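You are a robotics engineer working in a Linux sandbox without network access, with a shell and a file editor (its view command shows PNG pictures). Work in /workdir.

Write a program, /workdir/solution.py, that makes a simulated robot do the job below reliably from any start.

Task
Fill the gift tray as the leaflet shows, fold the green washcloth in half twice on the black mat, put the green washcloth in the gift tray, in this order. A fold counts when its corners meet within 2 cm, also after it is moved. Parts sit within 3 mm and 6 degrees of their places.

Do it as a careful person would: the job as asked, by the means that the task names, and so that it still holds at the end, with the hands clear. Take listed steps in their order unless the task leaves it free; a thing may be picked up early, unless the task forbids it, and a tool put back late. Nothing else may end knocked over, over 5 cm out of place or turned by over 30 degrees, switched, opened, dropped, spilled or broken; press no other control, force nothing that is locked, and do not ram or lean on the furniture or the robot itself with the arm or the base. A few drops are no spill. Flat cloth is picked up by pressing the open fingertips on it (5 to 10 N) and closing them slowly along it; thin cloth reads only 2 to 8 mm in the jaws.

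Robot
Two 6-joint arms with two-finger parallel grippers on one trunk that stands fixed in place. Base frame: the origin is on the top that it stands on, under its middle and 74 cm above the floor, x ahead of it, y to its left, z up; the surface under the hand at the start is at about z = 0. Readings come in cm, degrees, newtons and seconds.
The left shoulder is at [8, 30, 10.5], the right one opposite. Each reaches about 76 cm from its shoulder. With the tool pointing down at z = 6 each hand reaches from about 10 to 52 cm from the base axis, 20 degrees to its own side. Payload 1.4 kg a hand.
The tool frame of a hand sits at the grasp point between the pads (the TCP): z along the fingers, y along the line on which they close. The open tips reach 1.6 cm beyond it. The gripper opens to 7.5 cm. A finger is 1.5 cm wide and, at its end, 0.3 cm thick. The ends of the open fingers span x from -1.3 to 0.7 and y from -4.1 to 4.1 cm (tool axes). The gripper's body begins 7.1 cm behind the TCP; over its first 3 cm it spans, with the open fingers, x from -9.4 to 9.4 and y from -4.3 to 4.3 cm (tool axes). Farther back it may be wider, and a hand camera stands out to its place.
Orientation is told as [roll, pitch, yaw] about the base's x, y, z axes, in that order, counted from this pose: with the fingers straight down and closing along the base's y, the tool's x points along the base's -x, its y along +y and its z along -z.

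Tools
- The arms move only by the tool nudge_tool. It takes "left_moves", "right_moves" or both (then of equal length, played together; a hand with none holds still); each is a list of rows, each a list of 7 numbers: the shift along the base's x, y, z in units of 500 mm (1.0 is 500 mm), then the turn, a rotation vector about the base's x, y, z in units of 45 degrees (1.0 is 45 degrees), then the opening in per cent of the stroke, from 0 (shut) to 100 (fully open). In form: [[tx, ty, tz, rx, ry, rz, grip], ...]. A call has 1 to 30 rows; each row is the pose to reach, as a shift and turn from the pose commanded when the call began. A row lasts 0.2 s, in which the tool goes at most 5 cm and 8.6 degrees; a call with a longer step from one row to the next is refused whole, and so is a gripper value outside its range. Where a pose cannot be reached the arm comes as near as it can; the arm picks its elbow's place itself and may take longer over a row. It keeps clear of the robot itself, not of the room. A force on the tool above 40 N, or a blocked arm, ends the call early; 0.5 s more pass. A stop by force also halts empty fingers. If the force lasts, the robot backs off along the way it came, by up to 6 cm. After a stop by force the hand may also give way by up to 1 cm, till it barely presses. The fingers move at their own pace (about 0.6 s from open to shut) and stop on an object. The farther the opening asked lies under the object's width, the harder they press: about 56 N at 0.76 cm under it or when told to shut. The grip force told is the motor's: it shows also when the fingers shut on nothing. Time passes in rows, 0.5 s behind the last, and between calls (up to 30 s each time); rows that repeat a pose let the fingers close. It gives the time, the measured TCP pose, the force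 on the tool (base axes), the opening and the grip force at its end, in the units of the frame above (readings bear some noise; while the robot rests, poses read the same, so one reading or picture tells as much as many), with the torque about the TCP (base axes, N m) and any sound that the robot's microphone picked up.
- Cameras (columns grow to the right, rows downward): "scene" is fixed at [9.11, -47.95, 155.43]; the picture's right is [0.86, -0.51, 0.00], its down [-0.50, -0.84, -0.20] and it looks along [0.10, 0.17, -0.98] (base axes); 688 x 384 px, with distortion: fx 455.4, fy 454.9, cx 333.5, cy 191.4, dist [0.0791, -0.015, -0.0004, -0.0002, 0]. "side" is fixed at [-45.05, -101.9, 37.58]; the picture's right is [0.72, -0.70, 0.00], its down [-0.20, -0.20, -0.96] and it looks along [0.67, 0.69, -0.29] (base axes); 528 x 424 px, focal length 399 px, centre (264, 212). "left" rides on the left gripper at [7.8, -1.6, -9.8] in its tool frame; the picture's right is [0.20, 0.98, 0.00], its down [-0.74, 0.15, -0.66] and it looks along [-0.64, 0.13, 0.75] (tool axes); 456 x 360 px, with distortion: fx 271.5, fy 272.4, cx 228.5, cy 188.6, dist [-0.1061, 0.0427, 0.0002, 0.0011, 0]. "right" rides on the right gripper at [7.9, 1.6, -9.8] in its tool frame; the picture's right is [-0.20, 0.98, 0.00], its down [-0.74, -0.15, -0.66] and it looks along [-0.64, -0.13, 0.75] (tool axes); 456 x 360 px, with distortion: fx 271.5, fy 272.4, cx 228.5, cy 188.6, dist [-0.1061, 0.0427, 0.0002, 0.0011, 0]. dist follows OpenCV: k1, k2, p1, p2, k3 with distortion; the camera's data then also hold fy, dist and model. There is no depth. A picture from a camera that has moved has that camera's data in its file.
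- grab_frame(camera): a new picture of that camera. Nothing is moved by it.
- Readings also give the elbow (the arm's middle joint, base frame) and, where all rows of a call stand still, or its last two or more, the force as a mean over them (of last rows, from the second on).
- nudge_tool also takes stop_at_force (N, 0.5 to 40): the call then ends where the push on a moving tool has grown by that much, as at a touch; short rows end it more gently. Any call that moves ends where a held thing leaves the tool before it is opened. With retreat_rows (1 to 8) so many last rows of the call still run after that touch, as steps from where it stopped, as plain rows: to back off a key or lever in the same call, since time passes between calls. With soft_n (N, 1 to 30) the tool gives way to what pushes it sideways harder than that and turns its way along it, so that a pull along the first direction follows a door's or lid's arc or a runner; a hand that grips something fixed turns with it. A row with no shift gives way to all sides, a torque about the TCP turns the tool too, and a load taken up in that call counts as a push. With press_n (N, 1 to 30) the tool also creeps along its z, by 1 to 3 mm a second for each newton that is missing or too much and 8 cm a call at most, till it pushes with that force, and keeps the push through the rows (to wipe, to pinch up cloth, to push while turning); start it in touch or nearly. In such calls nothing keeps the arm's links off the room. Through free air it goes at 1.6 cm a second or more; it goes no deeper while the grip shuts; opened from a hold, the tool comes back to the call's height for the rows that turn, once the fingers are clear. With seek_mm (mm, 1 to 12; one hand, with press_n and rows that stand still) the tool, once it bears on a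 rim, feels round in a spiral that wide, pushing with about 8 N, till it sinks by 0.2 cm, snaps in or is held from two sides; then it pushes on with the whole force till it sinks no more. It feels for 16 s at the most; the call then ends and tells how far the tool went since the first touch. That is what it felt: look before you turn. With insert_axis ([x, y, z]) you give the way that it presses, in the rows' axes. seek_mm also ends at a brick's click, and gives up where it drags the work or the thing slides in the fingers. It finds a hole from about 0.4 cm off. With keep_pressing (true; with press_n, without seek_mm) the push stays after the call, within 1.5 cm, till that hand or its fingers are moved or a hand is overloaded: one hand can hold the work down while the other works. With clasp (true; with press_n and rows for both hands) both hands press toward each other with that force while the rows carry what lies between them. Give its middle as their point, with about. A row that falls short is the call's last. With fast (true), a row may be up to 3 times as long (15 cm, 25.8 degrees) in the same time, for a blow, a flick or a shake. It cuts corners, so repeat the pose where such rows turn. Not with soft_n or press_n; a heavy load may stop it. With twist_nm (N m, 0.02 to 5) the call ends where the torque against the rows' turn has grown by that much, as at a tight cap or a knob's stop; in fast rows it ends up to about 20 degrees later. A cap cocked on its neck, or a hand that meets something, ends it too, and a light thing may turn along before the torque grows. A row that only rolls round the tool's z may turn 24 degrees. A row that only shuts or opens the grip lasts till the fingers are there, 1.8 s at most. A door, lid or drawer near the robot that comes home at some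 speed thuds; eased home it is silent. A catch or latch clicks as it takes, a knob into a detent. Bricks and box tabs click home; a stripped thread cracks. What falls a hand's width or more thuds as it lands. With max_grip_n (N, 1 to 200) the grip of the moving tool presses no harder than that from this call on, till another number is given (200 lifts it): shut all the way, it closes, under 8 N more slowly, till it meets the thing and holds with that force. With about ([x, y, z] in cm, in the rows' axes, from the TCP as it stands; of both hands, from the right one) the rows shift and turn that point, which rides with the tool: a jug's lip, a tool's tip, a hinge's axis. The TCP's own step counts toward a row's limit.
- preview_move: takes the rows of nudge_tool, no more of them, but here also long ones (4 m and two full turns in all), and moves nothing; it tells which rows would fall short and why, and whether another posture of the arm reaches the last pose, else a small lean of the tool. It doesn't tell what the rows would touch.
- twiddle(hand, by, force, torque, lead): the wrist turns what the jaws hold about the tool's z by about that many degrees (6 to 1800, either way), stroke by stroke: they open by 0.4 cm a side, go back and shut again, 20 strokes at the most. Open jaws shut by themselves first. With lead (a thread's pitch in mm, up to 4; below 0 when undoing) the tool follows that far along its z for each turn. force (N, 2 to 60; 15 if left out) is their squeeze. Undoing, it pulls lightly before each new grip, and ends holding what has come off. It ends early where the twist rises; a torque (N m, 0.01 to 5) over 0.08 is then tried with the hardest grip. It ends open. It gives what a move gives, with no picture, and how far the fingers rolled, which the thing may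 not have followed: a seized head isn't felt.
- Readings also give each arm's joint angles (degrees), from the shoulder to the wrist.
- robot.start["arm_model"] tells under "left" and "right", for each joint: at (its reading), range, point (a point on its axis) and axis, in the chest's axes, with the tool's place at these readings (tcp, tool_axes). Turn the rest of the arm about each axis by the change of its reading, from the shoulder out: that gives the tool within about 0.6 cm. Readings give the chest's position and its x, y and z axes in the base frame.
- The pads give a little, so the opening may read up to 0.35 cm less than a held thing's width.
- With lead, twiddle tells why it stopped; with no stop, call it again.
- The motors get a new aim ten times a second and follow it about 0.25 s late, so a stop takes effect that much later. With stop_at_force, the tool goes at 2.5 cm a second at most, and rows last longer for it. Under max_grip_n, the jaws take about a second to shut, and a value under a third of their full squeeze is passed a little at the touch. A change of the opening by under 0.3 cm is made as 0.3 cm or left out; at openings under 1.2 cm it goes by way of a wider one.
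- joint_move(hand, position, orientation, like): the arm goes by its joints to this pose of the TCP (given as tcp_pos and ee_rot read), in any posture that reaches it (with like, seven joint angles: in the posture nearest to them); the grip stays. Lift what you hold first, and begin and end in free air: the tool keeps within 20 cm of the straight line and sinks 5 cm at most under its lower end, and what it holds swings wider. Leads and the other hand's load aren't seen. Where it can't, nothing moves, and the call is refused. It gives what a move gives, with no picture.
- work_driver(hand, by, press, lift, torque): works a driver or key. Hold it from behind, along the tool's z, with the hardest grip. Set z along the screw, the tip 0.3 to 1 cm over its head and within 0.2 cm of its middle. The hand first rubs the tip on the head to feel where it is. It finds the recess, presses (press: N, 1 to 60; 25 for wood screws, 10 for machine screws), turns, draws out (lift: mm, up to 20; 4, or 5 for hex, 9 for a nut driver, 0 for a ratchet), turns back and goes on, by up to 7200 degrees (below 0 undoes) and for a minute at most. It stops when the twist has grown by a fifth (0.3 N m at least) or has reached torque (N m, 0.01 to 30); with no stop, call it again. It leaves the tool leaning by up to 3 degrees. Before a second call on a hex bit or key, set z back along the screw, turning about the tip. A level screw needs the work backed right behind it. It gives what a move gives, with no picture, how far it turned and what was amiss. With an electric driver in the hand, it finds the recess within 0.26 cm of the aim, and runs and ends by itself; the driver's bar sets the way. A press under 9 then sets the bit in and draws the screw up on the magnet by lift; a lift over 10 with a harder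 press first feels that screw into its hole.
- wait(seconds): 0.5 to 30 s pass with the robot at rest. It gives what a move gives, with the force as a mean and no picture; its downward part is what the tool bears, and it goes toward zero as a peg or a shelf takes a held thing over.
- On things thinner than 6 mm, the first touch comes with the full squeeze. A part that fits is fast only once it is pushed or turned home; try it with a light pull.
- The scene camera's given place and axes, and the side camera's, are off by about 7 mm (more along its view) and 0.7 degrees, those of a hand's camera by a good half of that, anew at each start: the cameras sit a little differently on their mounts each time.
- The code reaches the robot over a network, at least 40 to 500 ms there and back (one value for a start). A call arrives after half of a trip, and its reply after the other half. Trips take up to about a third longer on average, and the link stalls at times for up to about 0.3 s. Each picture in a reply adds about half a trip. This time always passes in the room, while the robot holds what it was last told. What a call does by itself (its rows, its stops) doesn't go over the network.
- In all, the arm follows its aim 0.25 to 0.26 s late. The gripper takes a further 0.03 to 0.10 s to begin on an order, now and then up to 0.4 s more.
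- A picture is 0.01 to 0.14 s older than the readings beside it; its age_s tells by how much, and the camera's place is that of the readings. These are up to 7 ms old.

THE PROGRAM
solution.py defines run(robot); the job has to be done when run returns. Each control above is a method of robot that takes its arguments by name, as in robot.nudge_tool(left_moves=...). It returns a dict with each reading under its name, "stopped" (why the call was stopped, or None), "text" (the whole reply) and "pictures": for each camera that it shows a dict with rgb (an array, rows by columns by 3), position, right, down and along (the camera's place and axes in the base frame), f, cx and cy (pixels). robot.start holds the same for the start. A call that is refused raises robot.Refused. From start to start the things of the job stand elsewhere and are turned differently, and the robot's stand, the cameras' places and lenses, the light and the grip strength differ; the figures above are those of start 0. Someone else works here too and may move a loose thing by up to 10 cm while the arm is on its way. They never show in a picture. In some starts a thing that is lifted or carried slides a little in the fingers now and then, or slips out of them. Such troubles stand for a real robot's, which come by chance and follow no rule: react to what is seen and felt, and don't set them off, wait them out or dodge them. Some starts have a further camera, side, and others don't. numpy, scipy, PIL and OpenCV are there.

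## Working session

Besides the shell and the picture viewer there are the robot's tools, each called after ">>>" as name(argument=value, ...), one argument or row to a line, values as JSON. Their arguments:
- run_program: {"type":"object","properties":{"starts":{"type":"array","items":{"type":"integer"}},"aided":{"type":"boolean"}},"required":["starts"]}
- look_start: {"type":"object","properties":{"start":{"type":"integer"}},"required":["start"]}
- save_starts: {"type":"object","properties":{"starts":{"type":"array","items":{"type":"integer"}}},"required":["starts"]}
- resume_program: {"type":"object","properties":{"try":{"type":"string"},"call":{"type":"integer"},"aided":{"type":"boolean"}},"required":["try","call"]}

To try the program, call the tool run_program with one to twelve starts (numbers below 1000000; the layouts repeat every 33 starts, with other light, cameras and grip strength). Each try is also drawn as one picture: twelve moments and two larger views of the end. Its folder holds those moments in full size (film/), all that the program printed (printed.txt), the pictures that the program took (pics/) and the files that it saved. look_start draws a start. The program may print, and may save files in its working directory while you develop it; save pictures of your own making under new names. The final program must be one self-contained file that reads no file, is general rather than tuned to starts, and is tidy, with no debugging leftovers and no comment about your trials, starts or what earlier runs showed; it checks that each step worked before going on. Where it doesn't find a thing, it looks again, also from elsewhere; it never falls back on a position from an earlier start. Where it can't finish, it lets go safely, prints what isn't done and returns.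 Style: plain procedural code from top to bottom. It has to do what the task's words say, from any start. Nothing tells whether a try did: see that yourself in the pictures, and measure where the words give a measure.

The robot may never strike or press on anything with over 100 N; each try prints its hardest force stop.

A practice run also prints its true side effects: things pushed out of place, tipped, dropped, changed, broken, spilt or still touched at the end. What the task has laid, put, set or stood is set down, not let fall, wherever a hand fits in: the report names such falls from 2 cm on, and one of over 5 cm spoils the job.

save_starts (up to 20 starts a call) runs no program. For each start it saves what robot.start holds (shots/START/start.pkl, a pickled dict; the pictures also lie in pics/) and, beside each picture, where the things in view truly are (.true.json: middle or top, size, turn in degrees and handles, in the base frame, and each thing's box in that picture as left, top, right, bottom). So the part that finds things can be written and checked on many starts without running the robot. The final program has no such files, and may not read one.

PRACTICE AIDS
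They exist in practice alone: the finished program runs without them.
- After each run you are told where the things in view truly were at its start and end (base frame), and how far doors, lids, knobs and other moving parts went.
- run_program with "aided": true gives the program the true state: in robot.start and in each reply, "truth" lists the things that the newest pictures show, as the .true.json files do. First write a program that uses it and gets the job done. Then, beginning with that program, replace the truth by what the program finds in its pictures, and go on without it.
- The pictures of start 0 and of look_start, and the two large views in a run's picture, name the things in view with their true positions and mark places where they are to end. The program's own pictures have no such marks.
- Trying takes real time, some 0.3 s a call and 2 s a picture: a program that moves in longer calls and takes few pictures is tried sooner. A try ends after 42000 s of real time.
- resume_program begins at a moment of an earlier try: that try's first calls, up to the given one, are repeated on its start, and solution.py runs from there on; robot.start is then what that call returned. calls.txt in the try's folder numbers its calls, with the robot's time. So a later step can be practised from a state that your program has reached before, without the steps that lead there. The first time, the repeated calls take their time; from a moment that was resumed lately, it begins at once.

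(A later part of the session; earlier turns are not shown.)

```bash
cd /workdir && cat src/b_fit.py src/c_motion.py
```

```text
# ---------------------------------------------------------------- pictures

def given_pose(picture):
    return make_pose(picture['position'],
                     np.column_stack([picture['right'], picture['down'], picture['along']]))


def make_view(camera, picture):
    """A picture with its lens, its best known pose, and which pixels the hand hides."""
    rgb = np.asarray(picture['rgb'], np.float32)[..., :3]
    lens = np.array([[picture['f'], 0, picture['cx']],
                     [0, picture.get('fy', picture['f']), picture['cy']], [0, 0, 1.0]])
    view = SimpleNamespace(camera=camera, rgb=rgb * white_balance(camera, rgb), lens=lens,
                           dist=np.array(picture.get('dist', np.zeros(5)), float),
                           given=given_pose(picture), hidden=np.zeros(rgb.shape[:2], np.uint8))
    view.hsv = cv2.cvtColor(cv2.GaussianBlur(view.rgb, (0, 0), 0.7) / 255, cv2.COLOR_RGB2HSV)
    if camera in SIDE:
        view.read = view.given @ np.linalg.inv(state.mount[camera])
        view.gap = finger_gap(camera)
        for hull in hand_hulls(view.gap):
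            cover(view.hidden, view, apply(np.linalg.inv(camera_in_tool(camera)), hull), 5)
    view.pose = camera_pose(view, state.estimate, np.zeros(6))
    return view


def look(camera):
    return make_view(camera, state.robot.grab_frame(camera=camera)['pictures'][camera])


def white_balance(camera, rgb):
    """Channel gains that make the table grey, from all of this camera's pictures so far."""
    pixels = cv2.blur(rgb, (5, 5))[::6, ::6].reshape(-1, 3)
    high, low = pixels.max(1), pixels.min(1)
    grey = pixels[(low > 0.72 * high) & (low > 90) & (high < 245)]
    state.greys[camera] = np.vstack([state.greys.get(camera, np.ones((1, 3))), grey])[-20000:]
    greys = state.greys[camera]
    return np.median(greys.mean(1, keepdims=True) / greys, 0).astype(np.float32)


def camera_in_tool(hand, estimate=None):
    estimate = state.estimate if estimate is None else estimate
    return state.mount[hand] @ small_pose(estimate[SLOT[hand + ' camera']])


def camera_pose(view, estimate, play):
    if view.camera not in SIDE:
        return view.given @ small_pose(estimate[SLOT[view.camera + ' camera']] + 0.1 * play)
    tool = true_from_read(view.camera, view.read, estimate[SLOT[view.camera]])
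    return tool @ small_pose(play) @ camera_in_tool(view.camera, estimate)


def tool_in(view):
    """Where the hand truly was when its camera took this picture."""
    return view.pose @ np.linalg.inv(camera_in_tool(view.camera))


def project(view, points):
    """Pixels of points given in the camera's frame; far off the picture if out of view."""
    flat = np.clip(points[..., :2] / np.maximum(points[..., 2:], 0.05), -30, 30)
    x, y = flat[..., 0], flat[..., 1]
    k1, k2, p1, p2, k3 = view.dist
    r2 = np.minimum(x * x + y * y, 2.0)
    gain = 1 + r2 * (k1 + r2 * (k2 + r2 * k3))
    bent = np.stack([x * gain + 2 * p1 * x * y + p2 * (r2 + 2 * x * x),
                     y * gain + 2 * p2 * x * y + p1 * (r2 + 2 * y * y)], -1)
    return bent * view.lens[[0, 1], [0, 1]] + view.lens[:2, 2]


def pixels_of(view, points):
    return project(view, (np.asarray(points) - view.pose[:3, 3]) @ view.pose[:3, :3])


def rays_of(view, pixels):
    flat = cv2.undistortPoints(np.array(pixels, float).reshape(-1, 1, 2), view.lens, view.dist)
    return unit(np.column_stack([flat[:, 0], np.ones(len(flat))]) @ view.pose[:3, :3].T)


def sample(image, pixels, outside=0.0):
    where = pixels.reshape(len(pixels), -1, 2).astype(np.float32)
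    values = cv2.remap(image, where, None, cv2.INTER_LINEAR, borderValue=(outside,) * 4)
    return values.reshape(pixels.shape[:-1] + image.shape[2:])


def in_sight(view, pixels):
    return sample(view.hidden.astype(np.float32), pixels, 1.0) < 0.01


def cover(mask, view, points, margin):
    """Marks the outline of a convex body, given in the camera's frame."""
    between = (points[:, None] + points) / 2
    outline = cv2.convexHull(project(view, between.reshape(-1, 3)).round().astype(np.int32))
    cv2.fillConvexPoly(mask, outline, 1)
    if margin:
        cv2.polylines(mask, [outline], True, 1, 2 * margin)


def hand_hulls(gap):
    """Convex pieces of the fingers and the palm, in the tool's frame."""
    tip = [[0.7, 0, 1.4], [-0.6, 0, 1.4], [0.7, 0.3, 1.4], [0.8, 0.7, -1.4], [0.8, 0, -2.2],
           [-3.3, 0, -2.2]]
    root = [[0.8, 0.7, -1.4], [0.8, 0, -1.4], [-3.3, 0, -2.2], [0.9, 2.2, -4.9], [0.9, 2.0, -6.8],
            [0.9, 0, -6.8], [-6, 0, -4.6], [-9.4, 0, -5.6], [-9.4, 2.0, -6.8]]
    palm = [[x, y, z] for x in (-9, 0.3) for y in (-5, 5) for z in (-6.8, -9)]
    return [(np.array(piece) + [0, gap / 2, 0]) * [1, side, 1]
            for piece in (tip, root) for side in (1, -1)] + [np.array(palm)]


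# ---------------------------------------------------------------- fitting edges
# An outline is an array with a row for each edge point: its place, the edge's direction,
# the direction across it, and the mix of red, green and blue that grows along the latter.

BRIGHTER = np.array([0.3, 0.5, 0.2])
LESS_BROWN = np.array([-0.5, 0.0, 1.0])


def straight_edge(first, last, across, tint, count):
    points = np.linspace(first, last, 2 * count + 1)[1::2]
    rest = np.array([unit(points[-1] - points[0]), across, tint])
    return np.concatenate([points[:, None], np.tile(rest, (count, 1, 1))], 1)


def round_edge(centre, radius, tint, count):
    outward, sideways = arm_plane(np.linspace(0, 2 * np.pi, count, endpoint=False))
    return np.stack([centre + radius * outward, sideways, outward, np.tile(tint, (count, 1))], 1)


def box_edge(size, eye, tint):
    """The outline of a flat box as seen from the eye."""
    edges = []
    for outward, sideways in zip(*arm_plane(np.arange(4) * np.pi / 2)):
        middle, half = outward * size / 2, sideways * size * 0.485
        if (eye - middle) @ outward < 0:
            middle = middle + UP * size[2]
        edges.append(straight_edge(middle - half, middle + half, outward, tint, 48))
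    return np.concatenate(edges)


def placed(pose, outline):
    moved = outline.copy()
    moved[:, :3] = outline[:, :3] @ pose[:3, :3].T
    moved[:, 0] += pose[:3, 3]
    return moved


def in_picture(view, outline):
    """Pixels of an outline given in the camera's frame, and the directions across it."""
    pixels = project(view, outline[:, 0])
    along = unit(project(view, outline[:, 0] + 0.01 * outline[:, 1]) - pixels)
    across = along[:, ::-1] * [-1, 1]
    outward = project(view, outline[:, 0] + 0.01 * outline[:, 2]) - pixels
    return pixels, across * np.sign((across * outward).sum(1))[:, None]


def find_edges(image, pixels, across, tint, reach):
    """How far across from each pixel the steepest rise lies, and how steep it is."""
    steps = np.arange(-reach - 1, reach + 1.01, 0.5)
    along = across[:, ::-1] * [-1, 1]
    line = pixels[:, None] + steps[:, None] * across[:, None]
    colours = sum(sample(image, line + side * along[:, None]) for side in (-1.5, 0, 1.5)) / 3
    profile = (colours * tint[:, None]).sum(-1)
    slope = profile[:, 2:] - profile[:, :-2]
    best = np.clip(slope.argmax(1), 1, slope.shape[1] - 2)
    before, peak, after = (slope[np.arange(len(best)), best + k] for k in (-1, 0, 1))
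    fine = (before - after) / np.minimum(2 * (before - 2 * peak + after), -1e-9)
    return steps[best + 1] + 0.5 * np.clip(fine, -1, 1), peak


def sweep_edges(view, pixels, across, tint, reach):
    """The shift and roll of the picture that best lays all points on edges, as their offsets."""
    soft = cv2.GaussianBlur(view.rgb, (0, 0), 1 + reach / 20)
    free = (1 - view.hidden)[..., None]
    slope_x, slope_y = np.gradient(soft, axis=1) * free, np.gradient(soft, axis=0) * free
    steps = np.linspace(-reach, reach, 25)
    shifts = np.stack(np.meshgrid(steps, steps), -1).reshape(-1, 1, 2)
    rolled = (pixels - pixels.mean(0))[:, ::-1] * [-1, 1]
    best_score, best = -np.inf, None
    for roll in np.radians(np.arange(-6, 6.1, 2)):
        moves = shifts + roll * rolled
        slope = (sample(slope_x, pixels + moves) * across[:, :1]
                 + sample(slope_y, pixels + moves) * across[:, 1:])
        score = np.clip((slope * tint).sum(-1), -2, 2).sum(1)
        if score.max() > best_score:
            best_score, best = score.max(), moves[score.argmax()]
    return (best * across).sum(1)


def fit_outline(view, outline_for, guess, doubt, reaches, sweep=0, image=None, start=None):
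    """Finds the values that lay outline_for(values), in the camera's frame, on the edges.

    Returns the values, their covariance, and how many of the points in sight fit.
    """
    image = cv2.GaussianBlur(view.rgb if image is None else image, (0, 0), 0.7)
    values, prior = guess if start is None else start, np.linalg.inv(doubt)
    for stage, reach in enumerate(([reaches[0]] if sweep else []) + list(reaches)):
        outline = outline_for(values)
        pixels, across = in_picture(view, outline)
        seen = in_sight(view, pixels)
        if seen.sum() < 8:
            return SimpleNamespace(values=guess, doubt=doubt, count=0, share=0.0)
        pixels, across, tint = pixels[seen], across[seen], outline[seen, 3]
        if sweep and stage == 0:
            offsets, trust = sweep_edges(view, pixels, across, tint, sweep), 1.0
        else:
            offsets, slope = find_edges(image, pixels, across, tint, reach)
            trust = np.clip((slope - 1) / 5, 0, 1) * in_sight(view, pixels + offsets[:, None] * across)
        effect = np.column_stack([
            ((project(view, outline_for(values + step)[seen, 0]) - pixels) * across).sum(1) / 1e-5
            for step in 1e-5 * np.eye(len(values))])
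        change, width = np.zeros(len(values)), reach / 3
        for _ in range(5):
            weight = trust / (1 + ((offsets - effect @ change) / width) ** 2) / (2 * width) ** 2
            normal = effect.T @ (effect * weight[:, None]) + prior
            change = np.linalg.solve(normal, effect.T @ (weight * offsets) - prior @ (values - guess))
        values = values + change
    fits = (abs(offsets - effect @ change) < 1.0) & (trust > 0.2)
    return SimpleNamespace(values=values, doubt=np.linalg.inv(normal), count=fits.sum(),
                           share=fits.mean())


# ---------------------------------------------------------------- calibration

def absorb(slots, fit):
    """Takes a fit of these slots of the estimate over, and what follows for the others."""
    count = len(slots)
    gain = state.doubt[:, slots] @ np.linalg.inv(state.doubt[np.ix_(slots, slots)])
    state.estimate = state.estimate + gain @ (fit.values[:count] - state.estimate[slots])
    doubt = state.doubt - gain @ (state.doubt[np.ix_(slots, slots)] - fit.doubt[:count, :count]) @ gain.T
    state.doubt = (doubt + doubt.T) / 2


def finger_outline(gap):
    """Those edges of the fingers that the hand's camera sees against the background."""
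    pieces = [([0.678, 0.299, 1.18], [0.775, 0.661, -1.32], [0, 1, 0], 10),
              ([0.784, 0.768, -1.67], [0.836, 1.9, -4.52], [0, 1, 0], 12),
              ([-0.75, 0, 1.17], [-3.1, 0, -2.03], [0, -1, 0], 12),
              ([0.45, 0, 1.38], [-0.35, 0, 1.41], [0, -1, 0], 4),
              ([0.67, 0.11, 1.38], [0.67, 0.16, 1.38], [0, 0, 1], 2)]
    edges = []
    for side in (1, -1):
        for first, last, across, count in pieces:
            first, last = ((np.array(end) + [0, gap / 2, 0]) * [1, side, 1] for end in (first, last))
            edges.append(straight_edge(first, last, np.array(across) * [1, side, 1], BRIGHTER, count))
    return np.concatenate(edges)


def register_fingers(view):
    """Finds from the open fingers' outline how the camera sits on the hand."""
    hand, outline = view.camera, finger_outline(view.gap)
    slots = SLOT[hand + ' camera']
    bare = changed(view, hidden=np.zeros_like(view.hidden))
    fit = fit_outline(
        bare, lambda mount: placed(np.linalg.inv(state.mount[hand] @ small_pose(mount)), outline),
        state.estimate[slots], state.doubt[np.ix_(slots, slots)], (25, 16, 10, 6, 3, 2, 2),
        image=np.repeat(view.rgb.max(2, keepdims=True), 3, 2))
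    if fit.share > 0.7:
        absorb(slots, fit)
    return fit.share > 0.7


def tray_outline(eye):
    half = TRAY_SIZE[0] / 2 - TRAY_WALL
    edges = [box_edge(TRAY_SIZE, eye, LESS_BROWN)]
    if eye[1] < STRIP_EDGE:
        edges.append(straight_edge([-half, STRIP_EDGE, TRAY_SIZE[2]], [half, STRIP_EDGE, TRAY_SIZE[2]],
                                   [0, -1, 0], BRIGHTER, 40))
    for centre, glass in zip(RECESSES, state.seated):
        if glass is None:
            rim = round_edge(centre, RECESS_RADIUS, BRIGHTER, 40)
            to_eye = eye - rim[:, 0]
            edges.append(rim[(to_eye * rim[:, 2]).sum(1) < 0.9 * to_eye[:, 2]])
    return np.concatenate(edges)


def register(view):
    """Refines the view's pose and the whole estimate by the tray's and the mat's edges."""
    names = [view.camera + ' camera', 'tray', 'mat'] + [view.camera] * (view.camera in SIDE)
    slots = np.concatenate([SLOT[name] for name in names])
    eye = {name: apply(np.linalg.inv(flat_pose(known(name))), view.pose[:3, 3]) for name in ('tray', 'mat')}
    outlines = {'tray': tray_outline(eye['tray']), 'mat': box_edge(MAT_SIZE, eye['mat'], BRIGHTER)}

    def outline_for(values):
        estimate = state.estimate.copy()
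        estimate[slots] = values[:-6]
        into_camera = np.linalg.inv(camera_pose(view, estimate, values[-6:]))
        return np.concatenate([placed(into_camera @ flat_pose(estimate[SLOT[name]]), outline)
                               for name, outline in outlines.items()])

    doubt = np.diag(np.r_[np.zeros(len(slots)), np.square(PLAY)])
    doubt[:-6, :-6] = state.doubt[np.ix_(slots, slots)]
    guess, bare = np.r_[state.estimate[slots], np.zeros(6)], without(view, state.parts)
    sweep, known_before = 45 if view.camera in SIDE else 8, view.camera in state.registered
    draws = np.random.default_rng(0).multivariate_normal(guess, doubt, 1 if known_before else 8)
    fit = None
    for start, reach in [(guess, 0)] * known_before + [(start, sweep) for start in [guess, *draws]]:
        tried = fit_outline(bare, outline_for, guess, doubt, (12, 9, 6, 4, 2.5, 2, 2), reach, start=start)
        if fit is None or tried.count >= 40 and tried.count * tried.share > 1.1 * fit.count * fit.share:
            fit, enough = tried, 40 if reach else 20
        if fit.share > 0.82 or fit.count <= 40 * fit.share:
            break
    view.fit = fit
    if fit.count < enough or fit.share < 0.62:
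        return False
    absorb(slots, fit)
    state.registered.add(view.camera)
    view.pose = camera_pose(view, state.estimate, fit.values[-6:])
    return True


def start_up(robot):
    start = robot.start
    state.robot, state.reading = robot, start
    state.base = {hand: np.r_[start['arm_model'][hand]['point'][0][:2], 0.0] + start['chest position']
                  for hand in SIDE}
    state.mount = {hand: np.linalg.inv(read_pose(hand)) @ given_pose(start['pictures'][hand])
                   for hand in SIDE}
    state.home = {hand: read_pose(hand) for hand in SIDE}
    state.opening = {hand: finger_gap(hand) for hand in SIDE}
    state.doubt = np.diag(np.square(np.concatenate(list(DOUBT.values()))))
    state.estimate = np.zeros(len(state.doubt))
    state.greys, state.registered = {}, set()
    state.parts, state.leaflet = [], None
    state.seated = [None] * len(RECESSES)


# ---------------------------------------------------------------- keeping clear

def hand_balls(hand, opening):
    """The hand as balls (x, y, z, radius) in the tool's frame."""
    balls = []
    for z, back, thick in ((1.6, -0.6, 0.3), (0.4, -1.5, 0.5), (-0.8, -2.4, 0.7), (-2, -3.3, 1.0),
                           (-3.4, -5.2, 1.5), (-4.8, -9.4, 2.1), (-7, -9.4, 2.2)):
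        for x in np.linspace(back, 0.8, int(2.5 - back / 1.5)):
            balls += [[x, side * (opening / 2 + y), z, 0] for side in (1, -1) for y in (0, thick)]
    balls += [[x, y, -7.6, 1.3] for x in (-8, -4.4, -1) for y in (-4, 0, 4)]
    balls += [[-4.4, 0, z, 3.3] for z in (-10, -13, -16.5)]
    camera = state.mount[hand][:3, 3]
    balls += [[*point, 0.7] for point in np.linspace([-1, 0, -11], camera, 4, endpoint=False)]
    return np.array(balls + [[*camera, 1.9]])


def to_post(points, foot, radius, height, axis=UP):
    along = (points - foot) @ axis
    out = np.linalg.norm(points - foot - along[..., None] * axis, axis=-1) - radius
    above = abs(along - height / 2) - height / 2
    return np.hypot(np.maximum(out, 0), np.maximum(above, 0)) + np.minimum(np.maximum(out, above), 0)


def to_box(points, pose, size):
    beyond = abs((points - pose[:3, 3]) @ pose[:3, :3]) - np.asarray(size) / 2
    return np.linalg.norm(np.maximum(beyond, 0), axis=-1) + np.minimum(beyond.max(-1), 0)


def to_rod(points, first, last, radius):
    along = (last - first)[..., None, :]
    offset = points - first[..., None, :]
    share = np.clip((offset * along).sum(-1) / (along ** 2).sum(-1), 0, 1)
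    return np.linalg.norm(offset - share[..., None] * along, axis=-1) - radius


def to_things(points, skip=()):
    """The distance from these points to the nearest thing around, other than those skipped."""
    away = [to_post(points, np.zeros(3), MAST_RADIUS, 150)]
    away += [to_post(points, part.foot, SIZES[part.kind][0],
                     SIZES[part.kind][1] + WICK * (part.kind in CANDLES), part.axis)
             for part in state.parts if not any(part is other for other in skip)]
    boxes = {name: to_box(points, *box) for name, box in obstacles().items()}
    boxes['tray'] = np.maximum(boxes['tray'], -to_box(points, *bay_box()))
    return np.min(away + [distances for name, distances in boxes.items() if name not in skip], 0)


def clearance(hand, poses, opening, skip=(), load=None):
    """The least distance from the arm, and from what it holds, to the things around."""
    joints = joints_of(hand, poses)
    shoulder, elbow, wrist, centre = arm_points(hand, joints)
    balls = hand_balls(hand, opening)
    if load is not None:
        balls = np.vstack([balls, load])
    forward = tilted(arm_plane(joints[..., 0])[0], joints[..., 1:4].sum(-1) + ELBOW_OFFSET - np.pi / 2)
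    arm = np.stack([centre + 6.5 * forward, wrist, (2 * wrist + elbow) / 3, (wrist + 2 * elbow) / 3], -2)
    own = apply(poses, balls[:, :3])
    around = to_things(np.concatenate([own, arm], -2), skip) - np.r_[balls[:, 3], [4.2] * 4]
    itself = np.minimum(to_rod(own, shoulder, elbow, 4.0), to_post(own, state.base[hand] * [1, 1, 0], 5.0, 13))
    return np.minimum(around.min(-1), (itself - balls[:, 3]).min(-1))


def bay_box():
    """The free room over the floor of the tray's bay."""
    return flat_pose(known('tray')) @ make_pose(BAY_CENTRE, np.eye(3)), BAY_SIZE


def obstacles():
    boxes = {'tray': (shifted(flat_pose(known('tray')), UP * TRAY_SIZE[2] / 2), TRAY_SIZE)}
    for hand, base in state.base.items():
        boxes[hand + ' foot'] = make_pose(base * [1, 1, 0], np.eye(3)), FOOT_SIZE
    if state.leaflet is not None:
        for name, size in (('leaflet', LEAFLET_SIZE), ('prop', PROP_SIZE)):
            boxes[name] = state.leaflet @ make_pose(size * [0.5, 0, -0.5] + 0.5 * UP, np.eye(3)), size
    return boxes


# ---------------------------------------------------------------- moving

def between(first, last, count):
    """Evenly spaced poses after the first, up to the last."""
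    shares = np.arange(1, count + 1)[:, None] / count
    turns = Rotation.from_rotvec(shares * turn_between(first, last), degrees=True).as_matrix()
    return make_pose(first[:3, 3] + shares * (last[:3, 3] - first[:3, 3]), turns @ first[:3, :3])


def eased(hand, poses):
    """The poses, tipped outward or inward by as little as brings them within reach."""
    poses = np.array(poses)
    leans = np.radians(sorted(np.arange(-30, 70), key=abs))
    for k in np.flatnonzero(~reachable(hand, poses)):
        sideways = arm_plane(joints_of(hand, poses[k])[0])[1]
        turns = Rotation.from_rotvec(-leans[:, None] * sideways).as_matrix()
        options = make_pose(poses[k, :3, 3], turns @ poses[k, :3, :3])
        poses[k] = options[reachable(hand, options).argmax()]
    return poses


def follow(paths, step=3.5):
    """Moves the hands together through their lists of poses; returns why it stopped, if so."""
    reads = {hand: np.concatenate([[read_pose(hand)], pose_from(hand, read_joints(hand, np.array(path)))])
             for hand, path in paths.items()}
    sizes = np.max([np.maximum(np.linalg.norm(np.diff(read[:, :3, 3], axis=0), axis=1) / step,
                               np.linalg.norm(turn_between(read[:-1], read[1:]), axis=1) / 7.5)
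                    for read in reads.values()], 0)
    counts = np.maximum(np.ceil(sizes), 1).astype(int)
    dense = {hand: np.concatenate([read[:1]] + [between(*leg) for leg in zip(read, read[1:], counts)])
             for hand, read in reads.items()}
    for first in range(0, counts.sum(), 30):
        rows = {hand: rows_for(poses[first], poses[first + 1:first + 31], state.opening[hand])
                for hand, poses in dense.items()}
        if nudge(rows):
            break
    return state.reading['stopped']


def rows_for(origin, poses, openings):
    grips = np.clip(np.broadcast_to(openings, len(poses)) / OPEN * 100, 0, 100)
    return np.column_stack([(poses[:, :3, 3] - origin[:3, 3]) / 50, turn_between(origin, poses) / 45, grips])


def nudge(rows, **options):
    moves = {hand + '_moves': np.round(table, 5).tolist() for hand, table in rows.items()}
    state.reading = state.robot.nudge_tool(**moves, **options)
    return state.reading['stopped']


def grip(hands, openings, **options):
    """Works the fingers through these openings while the hands stand still."""
    state.opening.update({hand: openings[-1] for hand in hands})
    still = np.tile(np.eye(4), (len(openings), 1, 1))
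    return nudge({hand: rows_for(np.eye(4), still, np.array(openings)) for hand in hands}, **options)


def press_down(hands, force, rows, **options):
    """Lets the hands sink till they bear with this force, for the time of so many rows."""
    still = np.tile(np.eye(4), (rows, 1, 1))
    return nudge({hand: rows_for(np.eye(4), still, state.opening[hand]) for hand in hands},
                 press_n=force, insert_axis=DOWN, **options)


def settle(goals, within):
    """Makes up for the joints' sag and friction till the hands are this near to their goals."""
    for _ in range(3):
        off = {hand: [goal] for hand, goal in goals.items()
               if np.linalg.norm(hand_pose(hand)[:3, 3] - goal[:3, 3]) > within
               or np.linalg.norm(turn_between(hand_pose(hand), goal)) > 1}
        if not off:
            break
        follow(off)


def aim(view, pose):
    """The goal that brings the hand to a pose that was measured in its latest picture."""
    return hand_pose(view.camera) @ np.linalg.inv(tool_in(view)) @ pose


def swing_path(hand, first, last, height):
    """Up to this height, round the arm's base with the arm drawn in, and down to the last pose."""
    raised = eased(hand, [shifted(pose, UP * max(height - pose[2, 3], 0)) for pose in (first, last)])
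    joints = joints_of(hand, raised)
    offsets = raised[:, :3, 3] - state.base[hand]
    polar = np.column_stack([np.hypot(offsets[:, 0], offsets[:, 1]),
                             np.arctan2(offsets[:, 1], offsets[:, 0]), raised[:, 2, 3]])
    radius, angle, level = np.linspace(*polar, 61).T
    radius = radius.min() + (radius - radius.min()) ** 3 / max(np.ptp(radius), 0.01) ** 2
    places = (state.base[hand] + radius[:, None] * arm_plane(angle)[0]) * [1, 1, 0] + level[:, None] * UP
    across = make_pose(places, pose_from(hand, np.linspace(*joints, 61))[:, :3, :3])
    legs = [np.concatenate([[first], between(first, raised[0], 15)]), across,
            np.concatenate([raised[1:], between(raised[1], last, 15)])]
    return [eased(hand, leg) for leg in legs]


def thinned(leg):
    """As few of a fine path's poses as make rows of a brisk length."""
    lengths = np.maximum(np.linalg.norm(np.diff(leg[:, :3, 3], axis=0), axis=1) / 3.0,
                         np.linalg.norm(turn_between(leg[:-1], leg[1:]), axis=1) / 6.3)
    gone = np.r_[0, np.cumsum(lengths)]
    marks = np.linspace(0, gone[-1], int(np.ceil(gone[-1] - 0.02)) + 1)[1:]
    return list(leg[abs(gone - marks[:, None]).argmin(1)])


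def plan_travel(hand, goal, lowest, load):
    """A way to the goal at the lowest height that keeps clear of everything."""
    here, opening = hand_pose(hand), state.opening[hand]
    ends = clearance(hand, np.array([here, goal]), opening, load=load)
    needs = min(ends[0] - 0.3, 1.0), min(ends.min() + 1.0, 1.8), min(ends[1] - 0.3, 1.0)
    best_room, best = -np.inf, None
    for height in np.arange(max(min(here[2, 3], goal[2, 3], 25), lowest), 26, 1.5):
        legs = swing_path(hand, here, goal, height)
        room = min(clearance(hand, leg, opening, load=load).min() - need for leg, need in zip(legs, needs))
        if room > best_room + 0.05:
            best_room, best = room, legs
        if room >= 0:
            break
    up, across, down = (thinned(leg) for leg in best)
    return up + up[-1:] + across + (across[-1:] if down else []) + down + [goal]


def travel(goals, opening=None, load=None):
    """Takes one or both hands through free air to their goals, or till the load slips out."""
    if opening is not None:
        state.opening.update({hand: opening for hand in goals})
    for lowest in (0, 18):
        paths = {hand: plan_travel(hand, goal, lowest, load) for hand, goal in goals.items()}
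        length = max(len(path) for path in paths.values())
        stopped = follow({hand: path + path[-1:] * (length - len(path)) for hand, path in paths.items()})
        if not stopped or load is not None and 'held' in stopped:
            return
    raise GiveUp("something is in the arm's way")


def heading(hand, point):
    """Yaw in degrees of the way from the arm's base to the point."""
    return yaw_of(point - state.base[hand])
```

```bash
cd /workdir && cat src/d_find.py src/e_survey.py
```

```text
# ---------------------------------------------------------------- finding things

def paint(view, name):
    """How much each pixel has the colour of this thing, from 0 to 1."""
    middle, spread, palest, deepest, darkest = COLOURS[name]
    hue, saturation, value = np.moveaxis(view.hsv, -1, 0)
    margins = [(spread - abs((hue - middle + 180) % 360 - 180)) / 4, 2.5 * (saturation / palest - 1),
               (deepest - saturation) / 0.06, (value - darkest) / 0.06]
    return np.clip(np.min(margins, 0) + 0.5, 0, 1).astype(np.float32)


def table_grid(step):
    return np.stack(np.meshgrid(np.arange(TABLE_BACK, 80, step), np.arange(-100, 90, step), 0.0,
                                indexing='ij'), -1)[:, :, 0]


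def find_patch(views, name, size):
    """Where a rectangle of this colour and size most likely lies: x, y and turn."""
    grid = table_grid(0.5)
    seen = np.max([sample(paint(view, name) * (1 - view.hidden), pixels_of(view, grid + UP * size[2]))
                   for view in views], 0)
    offsets = np.stack(np.meshgrid(*[np.arange(-25, 25.1, 0.5)] * 2, 0.0, indexing='ij'), -1)[:, :, 0]
    best_score, best = 0.0, None
    for turn in np.radians(np.arange(-20, 21, 4)):
        beyond = (abs(apply(flat_pose([0, 0, -turn]), offsets)) - np.asarray(size) / 2)[..., :2].max(-1)
        inside, around = beyond < 0, (beyond > 0) & (beyond < 3)
        score = cv2.filter2D(seen, -1, inside / inside.sum() - 0.5 * around / around.sum(),
                             borderType=cv2.BORDER_CONSTANT) - 0.1 * abs(turn)
        if score.max() > best_score:
            best_score, best = score.max(), np.r_[grid.reshape(-1, 3)[score.argmax(), :2], turn]
    return best if best_score > 0.3 else None


def box_corners(pose, size):
    signs = np.array([[x, y, z] for x in (-1, 1) for y in (-1, 1) for z in (-1, 1)])
    return apply(pose, signs * np.asarray(size) / 2)


def covered_by(view, points, margin=0):
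    mask = np.zeros_like(view.hidden)
    seen = apply(np.linalg.inv(view.pose), points)
    if (seen[:, 2] > 1).any():
        cover(mask, view, np.maximum(seen, [-np.inf, -np.inf, 1]), margin)
    return mask


def silhouette(kind, foot, axis, eye, count, sunk=0.0, whole_rim=False):
    """Points round a part's outline as seen from the eye, with the outline's direction and
    the direction out of it. Feet may be given for many places at once."""
    radius, height = SIZES[kind]
    along = ((eye - foot) @ axis)[..., None]
    radial = eye - foot - along * axis
    towards = unit(radial + 1e-6)
    sideways = np.cross(axis, towards)
    graze = np.arccos(np.minimum(radius / np.linalg.norm(radial, axis=-1, keepdims=True), 0.999))
    shares = np.linspace(-1, 1, 2 * count + 1)[1::2]
    pieces, wall = [], (height - sunk) * (0.35 if kind == 'glass' and abs(axis[2]) > 0.1 else 1.0)
    for level, end, facing in ((sunk, -1, along < 0), (height, 1, along > height)):
        angles = np.where(facing, np.pi + shares * (np.pi - graze), shares * graze)
        pieces.append((angles, np.full(count, level), np.full(count, end)))
    if whole_rim:
        pieces.append((shares * graze, np.full(count, height), np.full(count, 1e-3)))
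    for side in (1, -1):
        pieces.append((side * graze + 0 * shares[::2], sunk + wall * (shares[::2] + 1) / 2, 0 * shares[::2]))
    angles, levels, ends = (np.concatenate(column, -1)[..., None] for column in zip(*pieces))
    outward = np.cos(angles) * towards[..., None, :] + np.sin(angles) * sideways[..., None, :]
    radii = radius - ROUNDING * (kind == 'glass') * (ends > 0)
    return (foot[..., None, :] + radii * outward + levels * axis,
            np.where(ends == 0, axis, np.cross(axis, outward)), outward + ends * axis)


def part_hull(part, spare=0.0):
    radius, height = SIZES[part.kind]
    first = unit(np.cross(part.axis, [0.3, 0.9, 0.1]))
    angles = np.linspace(0, 2 * np.pi, 12, endpoint=False)[:, None]
    ring = (radius * 1.02 + spare) * (np.cos(angles) * first + np.sin(angles) * np.cross(part.axis, first))
    return np.vstack([part.foot + ring + level * part.axis for level in (-spare, height + spare)])


def without(view, parts):
    """The view with these parts counted as hiding what lies behind them."""
    masks = [view.hidden] + [covered_by(view, part_hull(part, 0.1), 2) for part in parts]
    return changed(view, hidden=np.max(masks, 0))


def evidence_of(view, kind):
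    """The picture as two layers: this kind's colour, and where that colour says anything."""
    own = paint(view, kind)
    unclear = view.hidden | covered_by(view, box_corners(*obstacles()['tray']), 2) * (paint(view, 'wood') > 0.2)
    if state.leaflet is not None:
        unclear = unclear | covered_by(view, apply(state.leaflet, (CORNER_SIGNS + [1, 0, 0]) * LEAFLET_SIZE / 2))
    others = np.max([paint(view, other) for other in SIZES if other not in (kind, 'cream')], 0)
    clear = (1 - unclear) * (1 - others * (1 - own))
    return np.dstack([own * clear, clear]).astype(np.float32)


def likeness(view, evidence, kind, feet, axis):
    """How well a part at each of these places explains the picture, and how much of it shows."""
    rim = silhouette(kind, feet, axis, view.pose[:3, 3], 8)[0]
    middle = feet[:, None] + axis * SIZES[kind][1] / 2
    core, inner, close, outer = (sample(evidence, pixels_of(view, middle + scale * (rim - middle))).mean(1)
                                 for scale in (0.4, 0.85, 1.2, 1.5))
    inside, outside = (core + 2 * inner) / 3, (close + outer) / 2
    return inside[:, 0] / (inside[:, 1] + 0.1) - outside[:, 0] / (outside[:, 1] + 0.05), inside[:, 1]


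def nearby(foot, reach, count=9):
    steps = np.linspace(-reach, reach, count)
    return foot + np.stack(np.meshgrid(steps, steps, 0.0), -1).reshape(-1, 3)


def blur_of(view, foot):
    """How far off a place on the table may be that is read from this view."""
    offset = view.pose[:3, 3] - foot
    return 0.1 + 0.012 * (offset ** 2).sum(-1) / np.maximum(offset[..., 2] - 3, 1)


def upright(kind, foot, blur):
    return SimpleNamespace(kind=kind, foot=foot, axis=UP, blur=blur, loose=True, fallen=False, share=0.0)


def lying(view, kind, middle, axis):
    """A fallen part; until its ends are told apart, its top is taken to face the arm."""
    part = upright(kind, middle - axis * SIZES[kind][1] / 2, blur_of(view, middle))
    return top_toward(changed(part, axis=axis, fallen=True), state.base['right'] - middle)


def middle_of(part):
    return part.foot + part.axis * SIZES[part.kind][1] / 2


def apart(first, second):
    return np.linalg.norm((middle_of(first) - middle_of(second))[:2])


def top_toward(part, direction):
    """A fallen part, with that end taken for its top which points this way."""
    if not part.fallen or part.axis @ direction > 0:
        return part
    return changed(part, foot=2 * middle_of(part) - part.foot, axis=-part.axis)


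def resting_ways(doubt, fallen=False):
    if fallen:
        return np.diag([doubt, doubt, 0.3, 0, 0, 0.15 * doubt])[[0, 1, 2, 5]]
    return np.diag([doubt, doubt, 0.3, 0.015, 0.015, 0])[:5]


def standing_parts(view, evidence, kind):
    """The upright parts of this kind on the table; only those with a part's outline are sure."""
    feet = table_grid(1.0).reshape(-1, 3)
    feet = feet[(np.linalg.norm((feet - state.base['right'])[:, :2], axis=1) < REACH)
                & (to_box(feet, *obstacles()['tray']) > 1.5)]
    feet = feet[sample(evidence, pixels_of(view, feet + UP * SIZES[kind][1] / 2)[:, None])[:, 0, 0] > 0.1]
    scores = likeness(view, evidence, kind, feet, UP)[0] if len(feet) else np.zeros(0)
    found = []
    while scores.max(initial=0) > 0.4:
        close = nearby(feet[scores.argmax()], 1.0)
        fine, shown = likeness(view, evidence, kind, close, UP)
        best = fine > fine.max() - 0.02
        foot = close[best].mean(0)
        blur = blur_of(view, foot) * (0.9 / max(min(shown[best].mean(), fine.max(), 0.9), 0.1)) ** 2
        if fine.max() > 0.65 and shown[best].mean() > 0.55 and blur < 2.5:
            part = upright(kind, foot, blur)
            seen = fit_part(view, part, resting_ways(0.3 + blur / 2)) if blur < SURE else None
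            found.append(changed(part, share=seen.share) if seen else changed(part, blur=max(blur, SURE)))
        scores[np.linalg.norm(feet - foot, axis=1) < 4.5] = 0
    return found


def fallen_parts(view, evidence, kind, standing):
    """The parts of this kind that plainly lie on their side, on the table or in the tray's bay."""
    radius, height = SIZES[kind]
    spots = table_grid(1.0).reshape(-1, 3)
    in_bay = to_box(spots, *bay_box()) < -1.5
    middles = spots + UP * (radius + BAY_CENTRE[2] * in_bay[:, None])
    likely = ((sample(evidence, pixels_of(view, middles[:, None]))[:, 0, 0] > 0.5)
              & (in_bay | (to_box(spots, *obstacles()['tray']) > 1.5)) & (blur_of(view, spots) < 0.75))
    for part in standing:
        likely &= (part.share < 0.85) | (np.linalg.norm(spots - part.foot, axis=1) > 3.8)
    middles, axes = middles[likely], arm_plane(np.radians(np.arange(0, 180, 15)))[0]
    scores = np.array([likeness(view, evidence, kind, middles - axis * height / 2, axis)[0]
                       for axis in axes if len(middles)])
    found = []
    while scores.max(initial=0) > 0.55:
        close = np.linalg.norm(middles - middles[scores.max(0).argmax()], axis=1) < 4.5
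        fits = [fit_part(view, lying(view, kind, middles[row.argmax()], axis), resting_ways(0.7, True))
                for axis, row in zip(axes, scores * close) if row.max() > scores.max() - 0.12]
        fits = [part for part in fits if part and part.share > 0.7
                and np.min(likeness(view, evidence, kind, part.foot[None], part.axis)) > 0.7]
        found += sorted(fits, key=lambda part: part.share)[-1:]
        scores[:, close] = 0
    return found


def parts_in(view, evidence, kind):
    """The parts of this kind, each standing or lying as its outline fits better."""
    standing = standing_parts(view, evidence, kind)
    fallen = [part for part in fallen_parts(view, evidence, kind, standing)
              if all(apart(part, other) > 3.8 or part.share > other.share + 0.1 for other in standing)]
    return fallen + [part for part in standing if all(apart(part, other) > 3.8 for other in fallen)]


def forget(part):
    state.parts = [other for other in state.parts if other is not part]


def remember(part):
    """Lists the part in place of whatever was thought to be there."""
    state.parts = [other for other in state.parts if apart(other, part) > 3.8 or not other.loose] + [part]


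def notice(view):
    """Brings the list of loose parts up to date with this picture."""
    for kind in SIZES:
        evidence = evidence_of(view, kind)
        for part in [part for part in state.parts if part.kind == kind and part.loose]:
            if blur_of(view, part.foot) < 1.5:
                scores, shown = likeness(view, evidence, kind, nearby(part.foot, 2.0), part.axis)
                if scores.max() < 0.3 and np.median(shown) > 0.7:
                    forget(part)
        for new in parts_in(view, evidence, kind):
            same = [part for part in state.parts if apart(part, new) < 3.8]
            if not same:
                state.parts.append(new)
            elif same[0].kind == kind and same[0].loose and (
                    new.blur < same[0].blur or apart(same[0], new) > 3 * new.blur
                    or new.blur < SURE and new.fallen != same[0].fallen):
                vars(same[0]).update(vars(top_toward(new, same[0].axis) if same[0].fallen else new))


def notice_in_bay(view, kind):
    """Looks for a part on the bay's floor by its outline, as a glass has the wood's colour."""
    feet = on_tray(BAY_CENTRE + nearby(np.zeros(3), 6, 3))
    fits = [fit_part(view, upright(kind, foot, 0.3), resting_ways(2.0)) for foot in feet]
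    evidence = evidence_of(view, kind)
    for part in sorted(filter(None, fits), key=lambda part: part.share):
        coloured = kind == 'glass' or likeness(view, evidence, kind, part.foot[None], UP)[0][0] > 0.5
        if coloured and to_box(part.foot, *bay_box()) < -1.5 and abs(part.foot[2] - BAY_CENTRE[2]) < 0.8:
            remember(part)


def with_true_top(view, part):
    """A fallen part with its ends told apart, if the picture allows that.

    A foot is plain, while a top shows a wick or a glinting inner wall.
    """
    to_eye = unit(view.pose[:3, 3] - middle_of(part))
    part, (reach, plainness) = top_toward(part, to_eye), PLAIN_FOOT[part.kind]
    offsets, levels = np.linspace(-reach, reach, 41), SIZES[part.kind][1] + np.linspace(0.05, 0.4, 8)
    strip = part.foot + offsets[:, None, None] * unit(np.cross(part.axis, to_eye)) + levels[:, None] * part.axis
    pixels = pixels_of(view, strip)
    sight = np.linspace(view.pose[:3, 3], strip[::10, 0], 40)
    if part.axis @ to_eye < 0.45 or not in_sight(view, pixels).all() or to_things(sight).min() < 0.3:
        return None
    colours = sample(cv2.GaussianBlur(view.rgb, (0, 0), 0.7), pixels).mean(1)
    uneven = np.ptp(colours - np.vander(offsets, 2) @ np.polyfit(offsets, colours, 1), axis=0).max()
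    log('uneven', part.kind, '%.3f of %.2f' % (uneven / colours.mean(), plainness), 'facing %.2f' % (part.axis @ to_eye))
    return part if uneven > plainness * colours.mean() else top_toward(part, -part.axis)


def colourful(view):
    """The picture as brightness, redness and yellowness, with shadows played down."""
    red, green, blue = np.moveaxis(view.rgb, -1, 0)
    grey = cv2.GaussianBlur((red + green + blue) / 3, (0, 0), 1) + 20
    return np.dstack([0.3 * (red + green + blue) / 3, 150 * (red - green) / grey, 150 * (green - blue) / grey])


def fit_part(view, part, ways, sunk=0.0):
    """The part as its outline in this picture shows it, or None if the outline is not there.

    Each of the ways is a shift and a turn about its top by which the part may well be off.
    """
    into_camera = np.linalg.inv(view.pose)
    height = SIZES[part.kind][1]

    def place(values):
        axis = small_pose(values @ ways)[:3, :3] @ part.axis
        return part.foot + height * (part.axis - axis) + values @ ways[:, :3], axis

    def outline_with(tints):
        def outline_for(values):
            rows = silhouette(part.kind, *place(values), view.pose[:3, 3], 30, sunk,
                              part.kind == 'glass' and not part.fallen)
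            return placed(into_camera, np.stack([*rows, np.broadcast_to(tints, rows[0].shape)], 1))
        return outline_for

    image = colourful(view)
    soft = cv2.GaussianBlur(image, (0, 0), 1.2)
    plain, zero = outline_with(BRIGHTER), np.zeros(len(ways))
    draws = np.random.default_rng(0).normal(size=(3000, len(ways)))
    values = zero
    for spread in (1.2, 0.3):
        pixels, across = in_picture(view, plain(values))
        effect = np.stack([project(view, plain(values + step)[:, 0]) - pixels for step in 0.01 * np.eye(len(ways))], -1)
        tried = pixels + np.moveaxis(effect @ draws.T * spread / 0.01, -1, 0)
        steps = sample(soft, tried + 1.5 * across) - sample(soft, tried - 1.5 * across)
        counts = in_sight(view, tried) & ((steps[..., 1] < 0) | (part.kind != 'glass'))
        scores = (np.minimum(np.linalg.norm(steps, axis=-1) / 15, 1) * counts).sum(1)
        options = values + spread * draws
        values = options[(scores - (options ** 2).sum(1)).argmax()]
    pixels, across = in_picture(view, plain(values))
    tints = unit(sample(soft, pixels + 2.5 * across) - sample(soft, pixels - 2.5 * across))
    fit = fit_outline(view, outline_with(tints), zero, np.eye(len(ways)), (2.5, 2, 2),
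                      image=image, start=values)
    if fit.count < 30 or fit.share < 0.6:
        return None
    foot, axis = place(fit.values)
    return changed(part, foot=foot, axis=axis, share=fit.share)


# ---------------------------------------------------------------- looking round

def on_tray(points):
    return apply(flat_pose(known('tray')), points)


def on_mat(points):
    return apply(flat_pose(known('mat')), points)


def from_mat(points):
    return apply(np.linalg.inv(flat_pose(known('mat'))), points)


def in_tray(point):
    return bool(to_box(point, *obstacles()['tray']) < 0.5)


def tray_yaw():
    return np.degrees(known('tray')[2])


def look_from(hand, pose):
    """Takes the open hand to this pose, or near it, and returns its picture."""
    travel({hand: eased(hand, [pose])[0]}, OPEN)
    view = look(hand)
    view.registered = register(view)
    return view


def find_tray_and_mat():
    views = [make_view(camera, picture) for camera, picture in state.reading['pictures'].items()]
    for view in views:
        if view.camera in SIDE:
            register_fingers(view)
    views = [view for view in views if view.camera == 'scene']
    for yaw in (45, -30, 0, None):
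        places = find_patch(views, 'wood', TRAY_SIZE), find_patch(views, 'cloth', CLOTH_SIZE)
        if all(place is not None for place in places):
            state.estimate[SLOT['tray']], state.estimate[SLOT['mat']] = places
            register(views[0])
            return
        if yaw is None:
            raise GiveUp('the tray or the washcloth is not to be seen')
        travel({hand: tool_pose(state.base[hand] + 22 * arm_plane(np.radians(yaw * side))[0] + 6 * UP,
                                yaw * side, 15) for hand, side in SIDE.items()})
        views = [look('scene')] + [look(hand) for hand in SIDE] + views[1:]


def read_leaflet(view):
    """Finds the leaflet by its drawing of the tray from above; returns the candles, far to near."""
    sheet = small_pose([0, 0, 0, 0, -LEAFLET_SLOPE, 0])
    ring = np.array([[x, y, 0] for x in (-1, 0, 1) for y in (-1, 0, 1) if x or y])
    marks = np.vstack([RECESSES * [1, 1, 0], ring * [10, 8, 0] + [0, 4, 0], ring * [14.2, 16.2, 0]])
    marks = apply(sheet, DRAWING_CENTRE + DRAWING_SCALE * marks)
    wood, *colours = (cv2.GaussianBlur(paint(view, name), (0, 0), 2) * (1 - view.hidden)
                      for name in ('wood',) + CANDLES)
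    places = on_tray(nearby(np.array([35.0, 0, 0]), 25, 141))
    best_score, order = 0.0, None
    for turn in known('tray')[2] + np.radians(np.arange(-10, 11, 5)):
        pixels = pixels_of(view, places[:, None] + apply(flat_pose([0, 0, turn]), marks))
        discs, brown = sample(np.dstack(colours), pixels[:, :4]), sample(wood, pixels[:, 4:])
        for ranks in permutations(range(4)):
            matches = discs[:, range(4), ranks]
            scores = brown[:, :8].mean(1) - brown[:, 8:].mean(1) + matches.mean(1)
            best = scores.argmax()
            if scores[best] > best_score:
                best_score, sure = scores[best], scores[best] > 1 and np.sort(matches[best])[1] > 0.3
                order, place = [CANDLES[rank] for rank in ranks], np.r_[places[best, :2], turn]
    if order is None or not sure:
        return None
    drawing = sheet @ make_pose(DRAWING_CENTRE, np.eye(3))
    outline = placed(drawing, box_edge(TRAY_SIZE * [DRAWING_SCALE, DRAWING_SCALE, 0], UP, LESS_BROWN))
    fit = fit_outline(view, lambda values: placed(np.linalg.inv(view.pose) @ flat_pose(values), outline),
                      place, np.diag(np.square(PLACE_DOUBT)), (8, 5, 3, 2))
    state.leaflet = flat_pose(fit.values) @ sheet
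    return order


def study_tray():
    """Calibrates the right hand over the tray and reads the leaflet behind it."""
    order = None
    for count, (place, yaw, lean) in enumerate([([-4, -3, 13], 35, 5), ([-3, -7, 14], -5, 18), ([0, -3, 12], -45, 8),
                                                ([2, -7, 15], 5, 22), ([-6, -9, 13], -10, 15), ([3, -3, 13], -20, 25)]):
        view = look_from('right', tool_pose(on_tray(place), tray_yaw() + yaw, lean))
        if view.registered:
            order = order or read_leaflet(view)
        if order and count >= 2:
            return order
    raise GiveUp('the leaflet cannot be read')


def vantage(spot, turn=0.0):
    """A pose from which the right hand's camera sees this spot well; a near one, from the side."""
    yaw = heading('right', spot)
    distance = np.linalg.norm((spot - state.base['right'])[:2])
    place = state.base['right'] * [1, 1, 0] + np.clip(distance - 4, 19, 53) * arm_plane(np.radians(yaw))[0]
    return tool_pose(place + 13 * UP, yaw + turn + np.interp(distance, [13, 16], [70, 0]),
                     np.interp(distance, [15, 25, 45, 60], [-12, 0, 5, 25]))


def beside_tray(spot, left=-9, right=-44):
    return spot[0] > TABLE_BACK and right < apply(np.linalg.inv(flat_pose(known('tray'))), spot)[1] < left


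def ring_spots(first):
    """Spots on rings round the right arm, from this angle on."""
    rings = [radius * arm_plane(np.radians(np.arange(first, 131, min(24, 800 / radius))[::way]))[0]
             for radius, way in ((34, -1), (17, 1), (50, -1), (62, 1))]
    return np.vstack(rings) + state.base['right'] * [1, 1, 0]


def loose_parts(kind):
    return [part for part in state.parts if part.kind == kind and part.loose and part.blur < SURE]


def search(kinds, near=None):
    """Looks round till parts of all these kinds have been seen from close by."""
    spots = [spot for spot in ring_spots(-130) if beside_tray(spot)]
    spots += [spot for spot in ring_spots(-121) if beside_tray(spot, 15)]
    if near is not None:
        spots = [near, on_tray(BAY_CENTRE)] + sorted(spots, key=lambda spot: np.linalg.norm(spot - near))
    visited = []
    while True:
        missing = [kind for kind in kinds if len(loose_parts(kind)) < kinds.count(kind)]
        hints = [part.foot for part in state.parts if part.kind in missing and part.blur >= SURE
                 and beside_tray(part.foot, 15) and all(np.linalg.norm(part.foot - spot) > 3 for spot in visited)]
        if not missing or not spots:
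            return not missing
        visited.append(hints[0] if hints else spots.pop(0))
        poses = eased('right', [vantage(visited[-1], turn) for turn in (0, 25, -25)])
        free = clearance('right', poses, OPEN) > 1.0
        if free.any():
            view = look_from('right', poses[free.argmax()])
            notice(view)
            if near is not None and in_tray(visited[-1]) and not loose_parts(missing[0]):
                notice_in_bay(view, missing[0])
```

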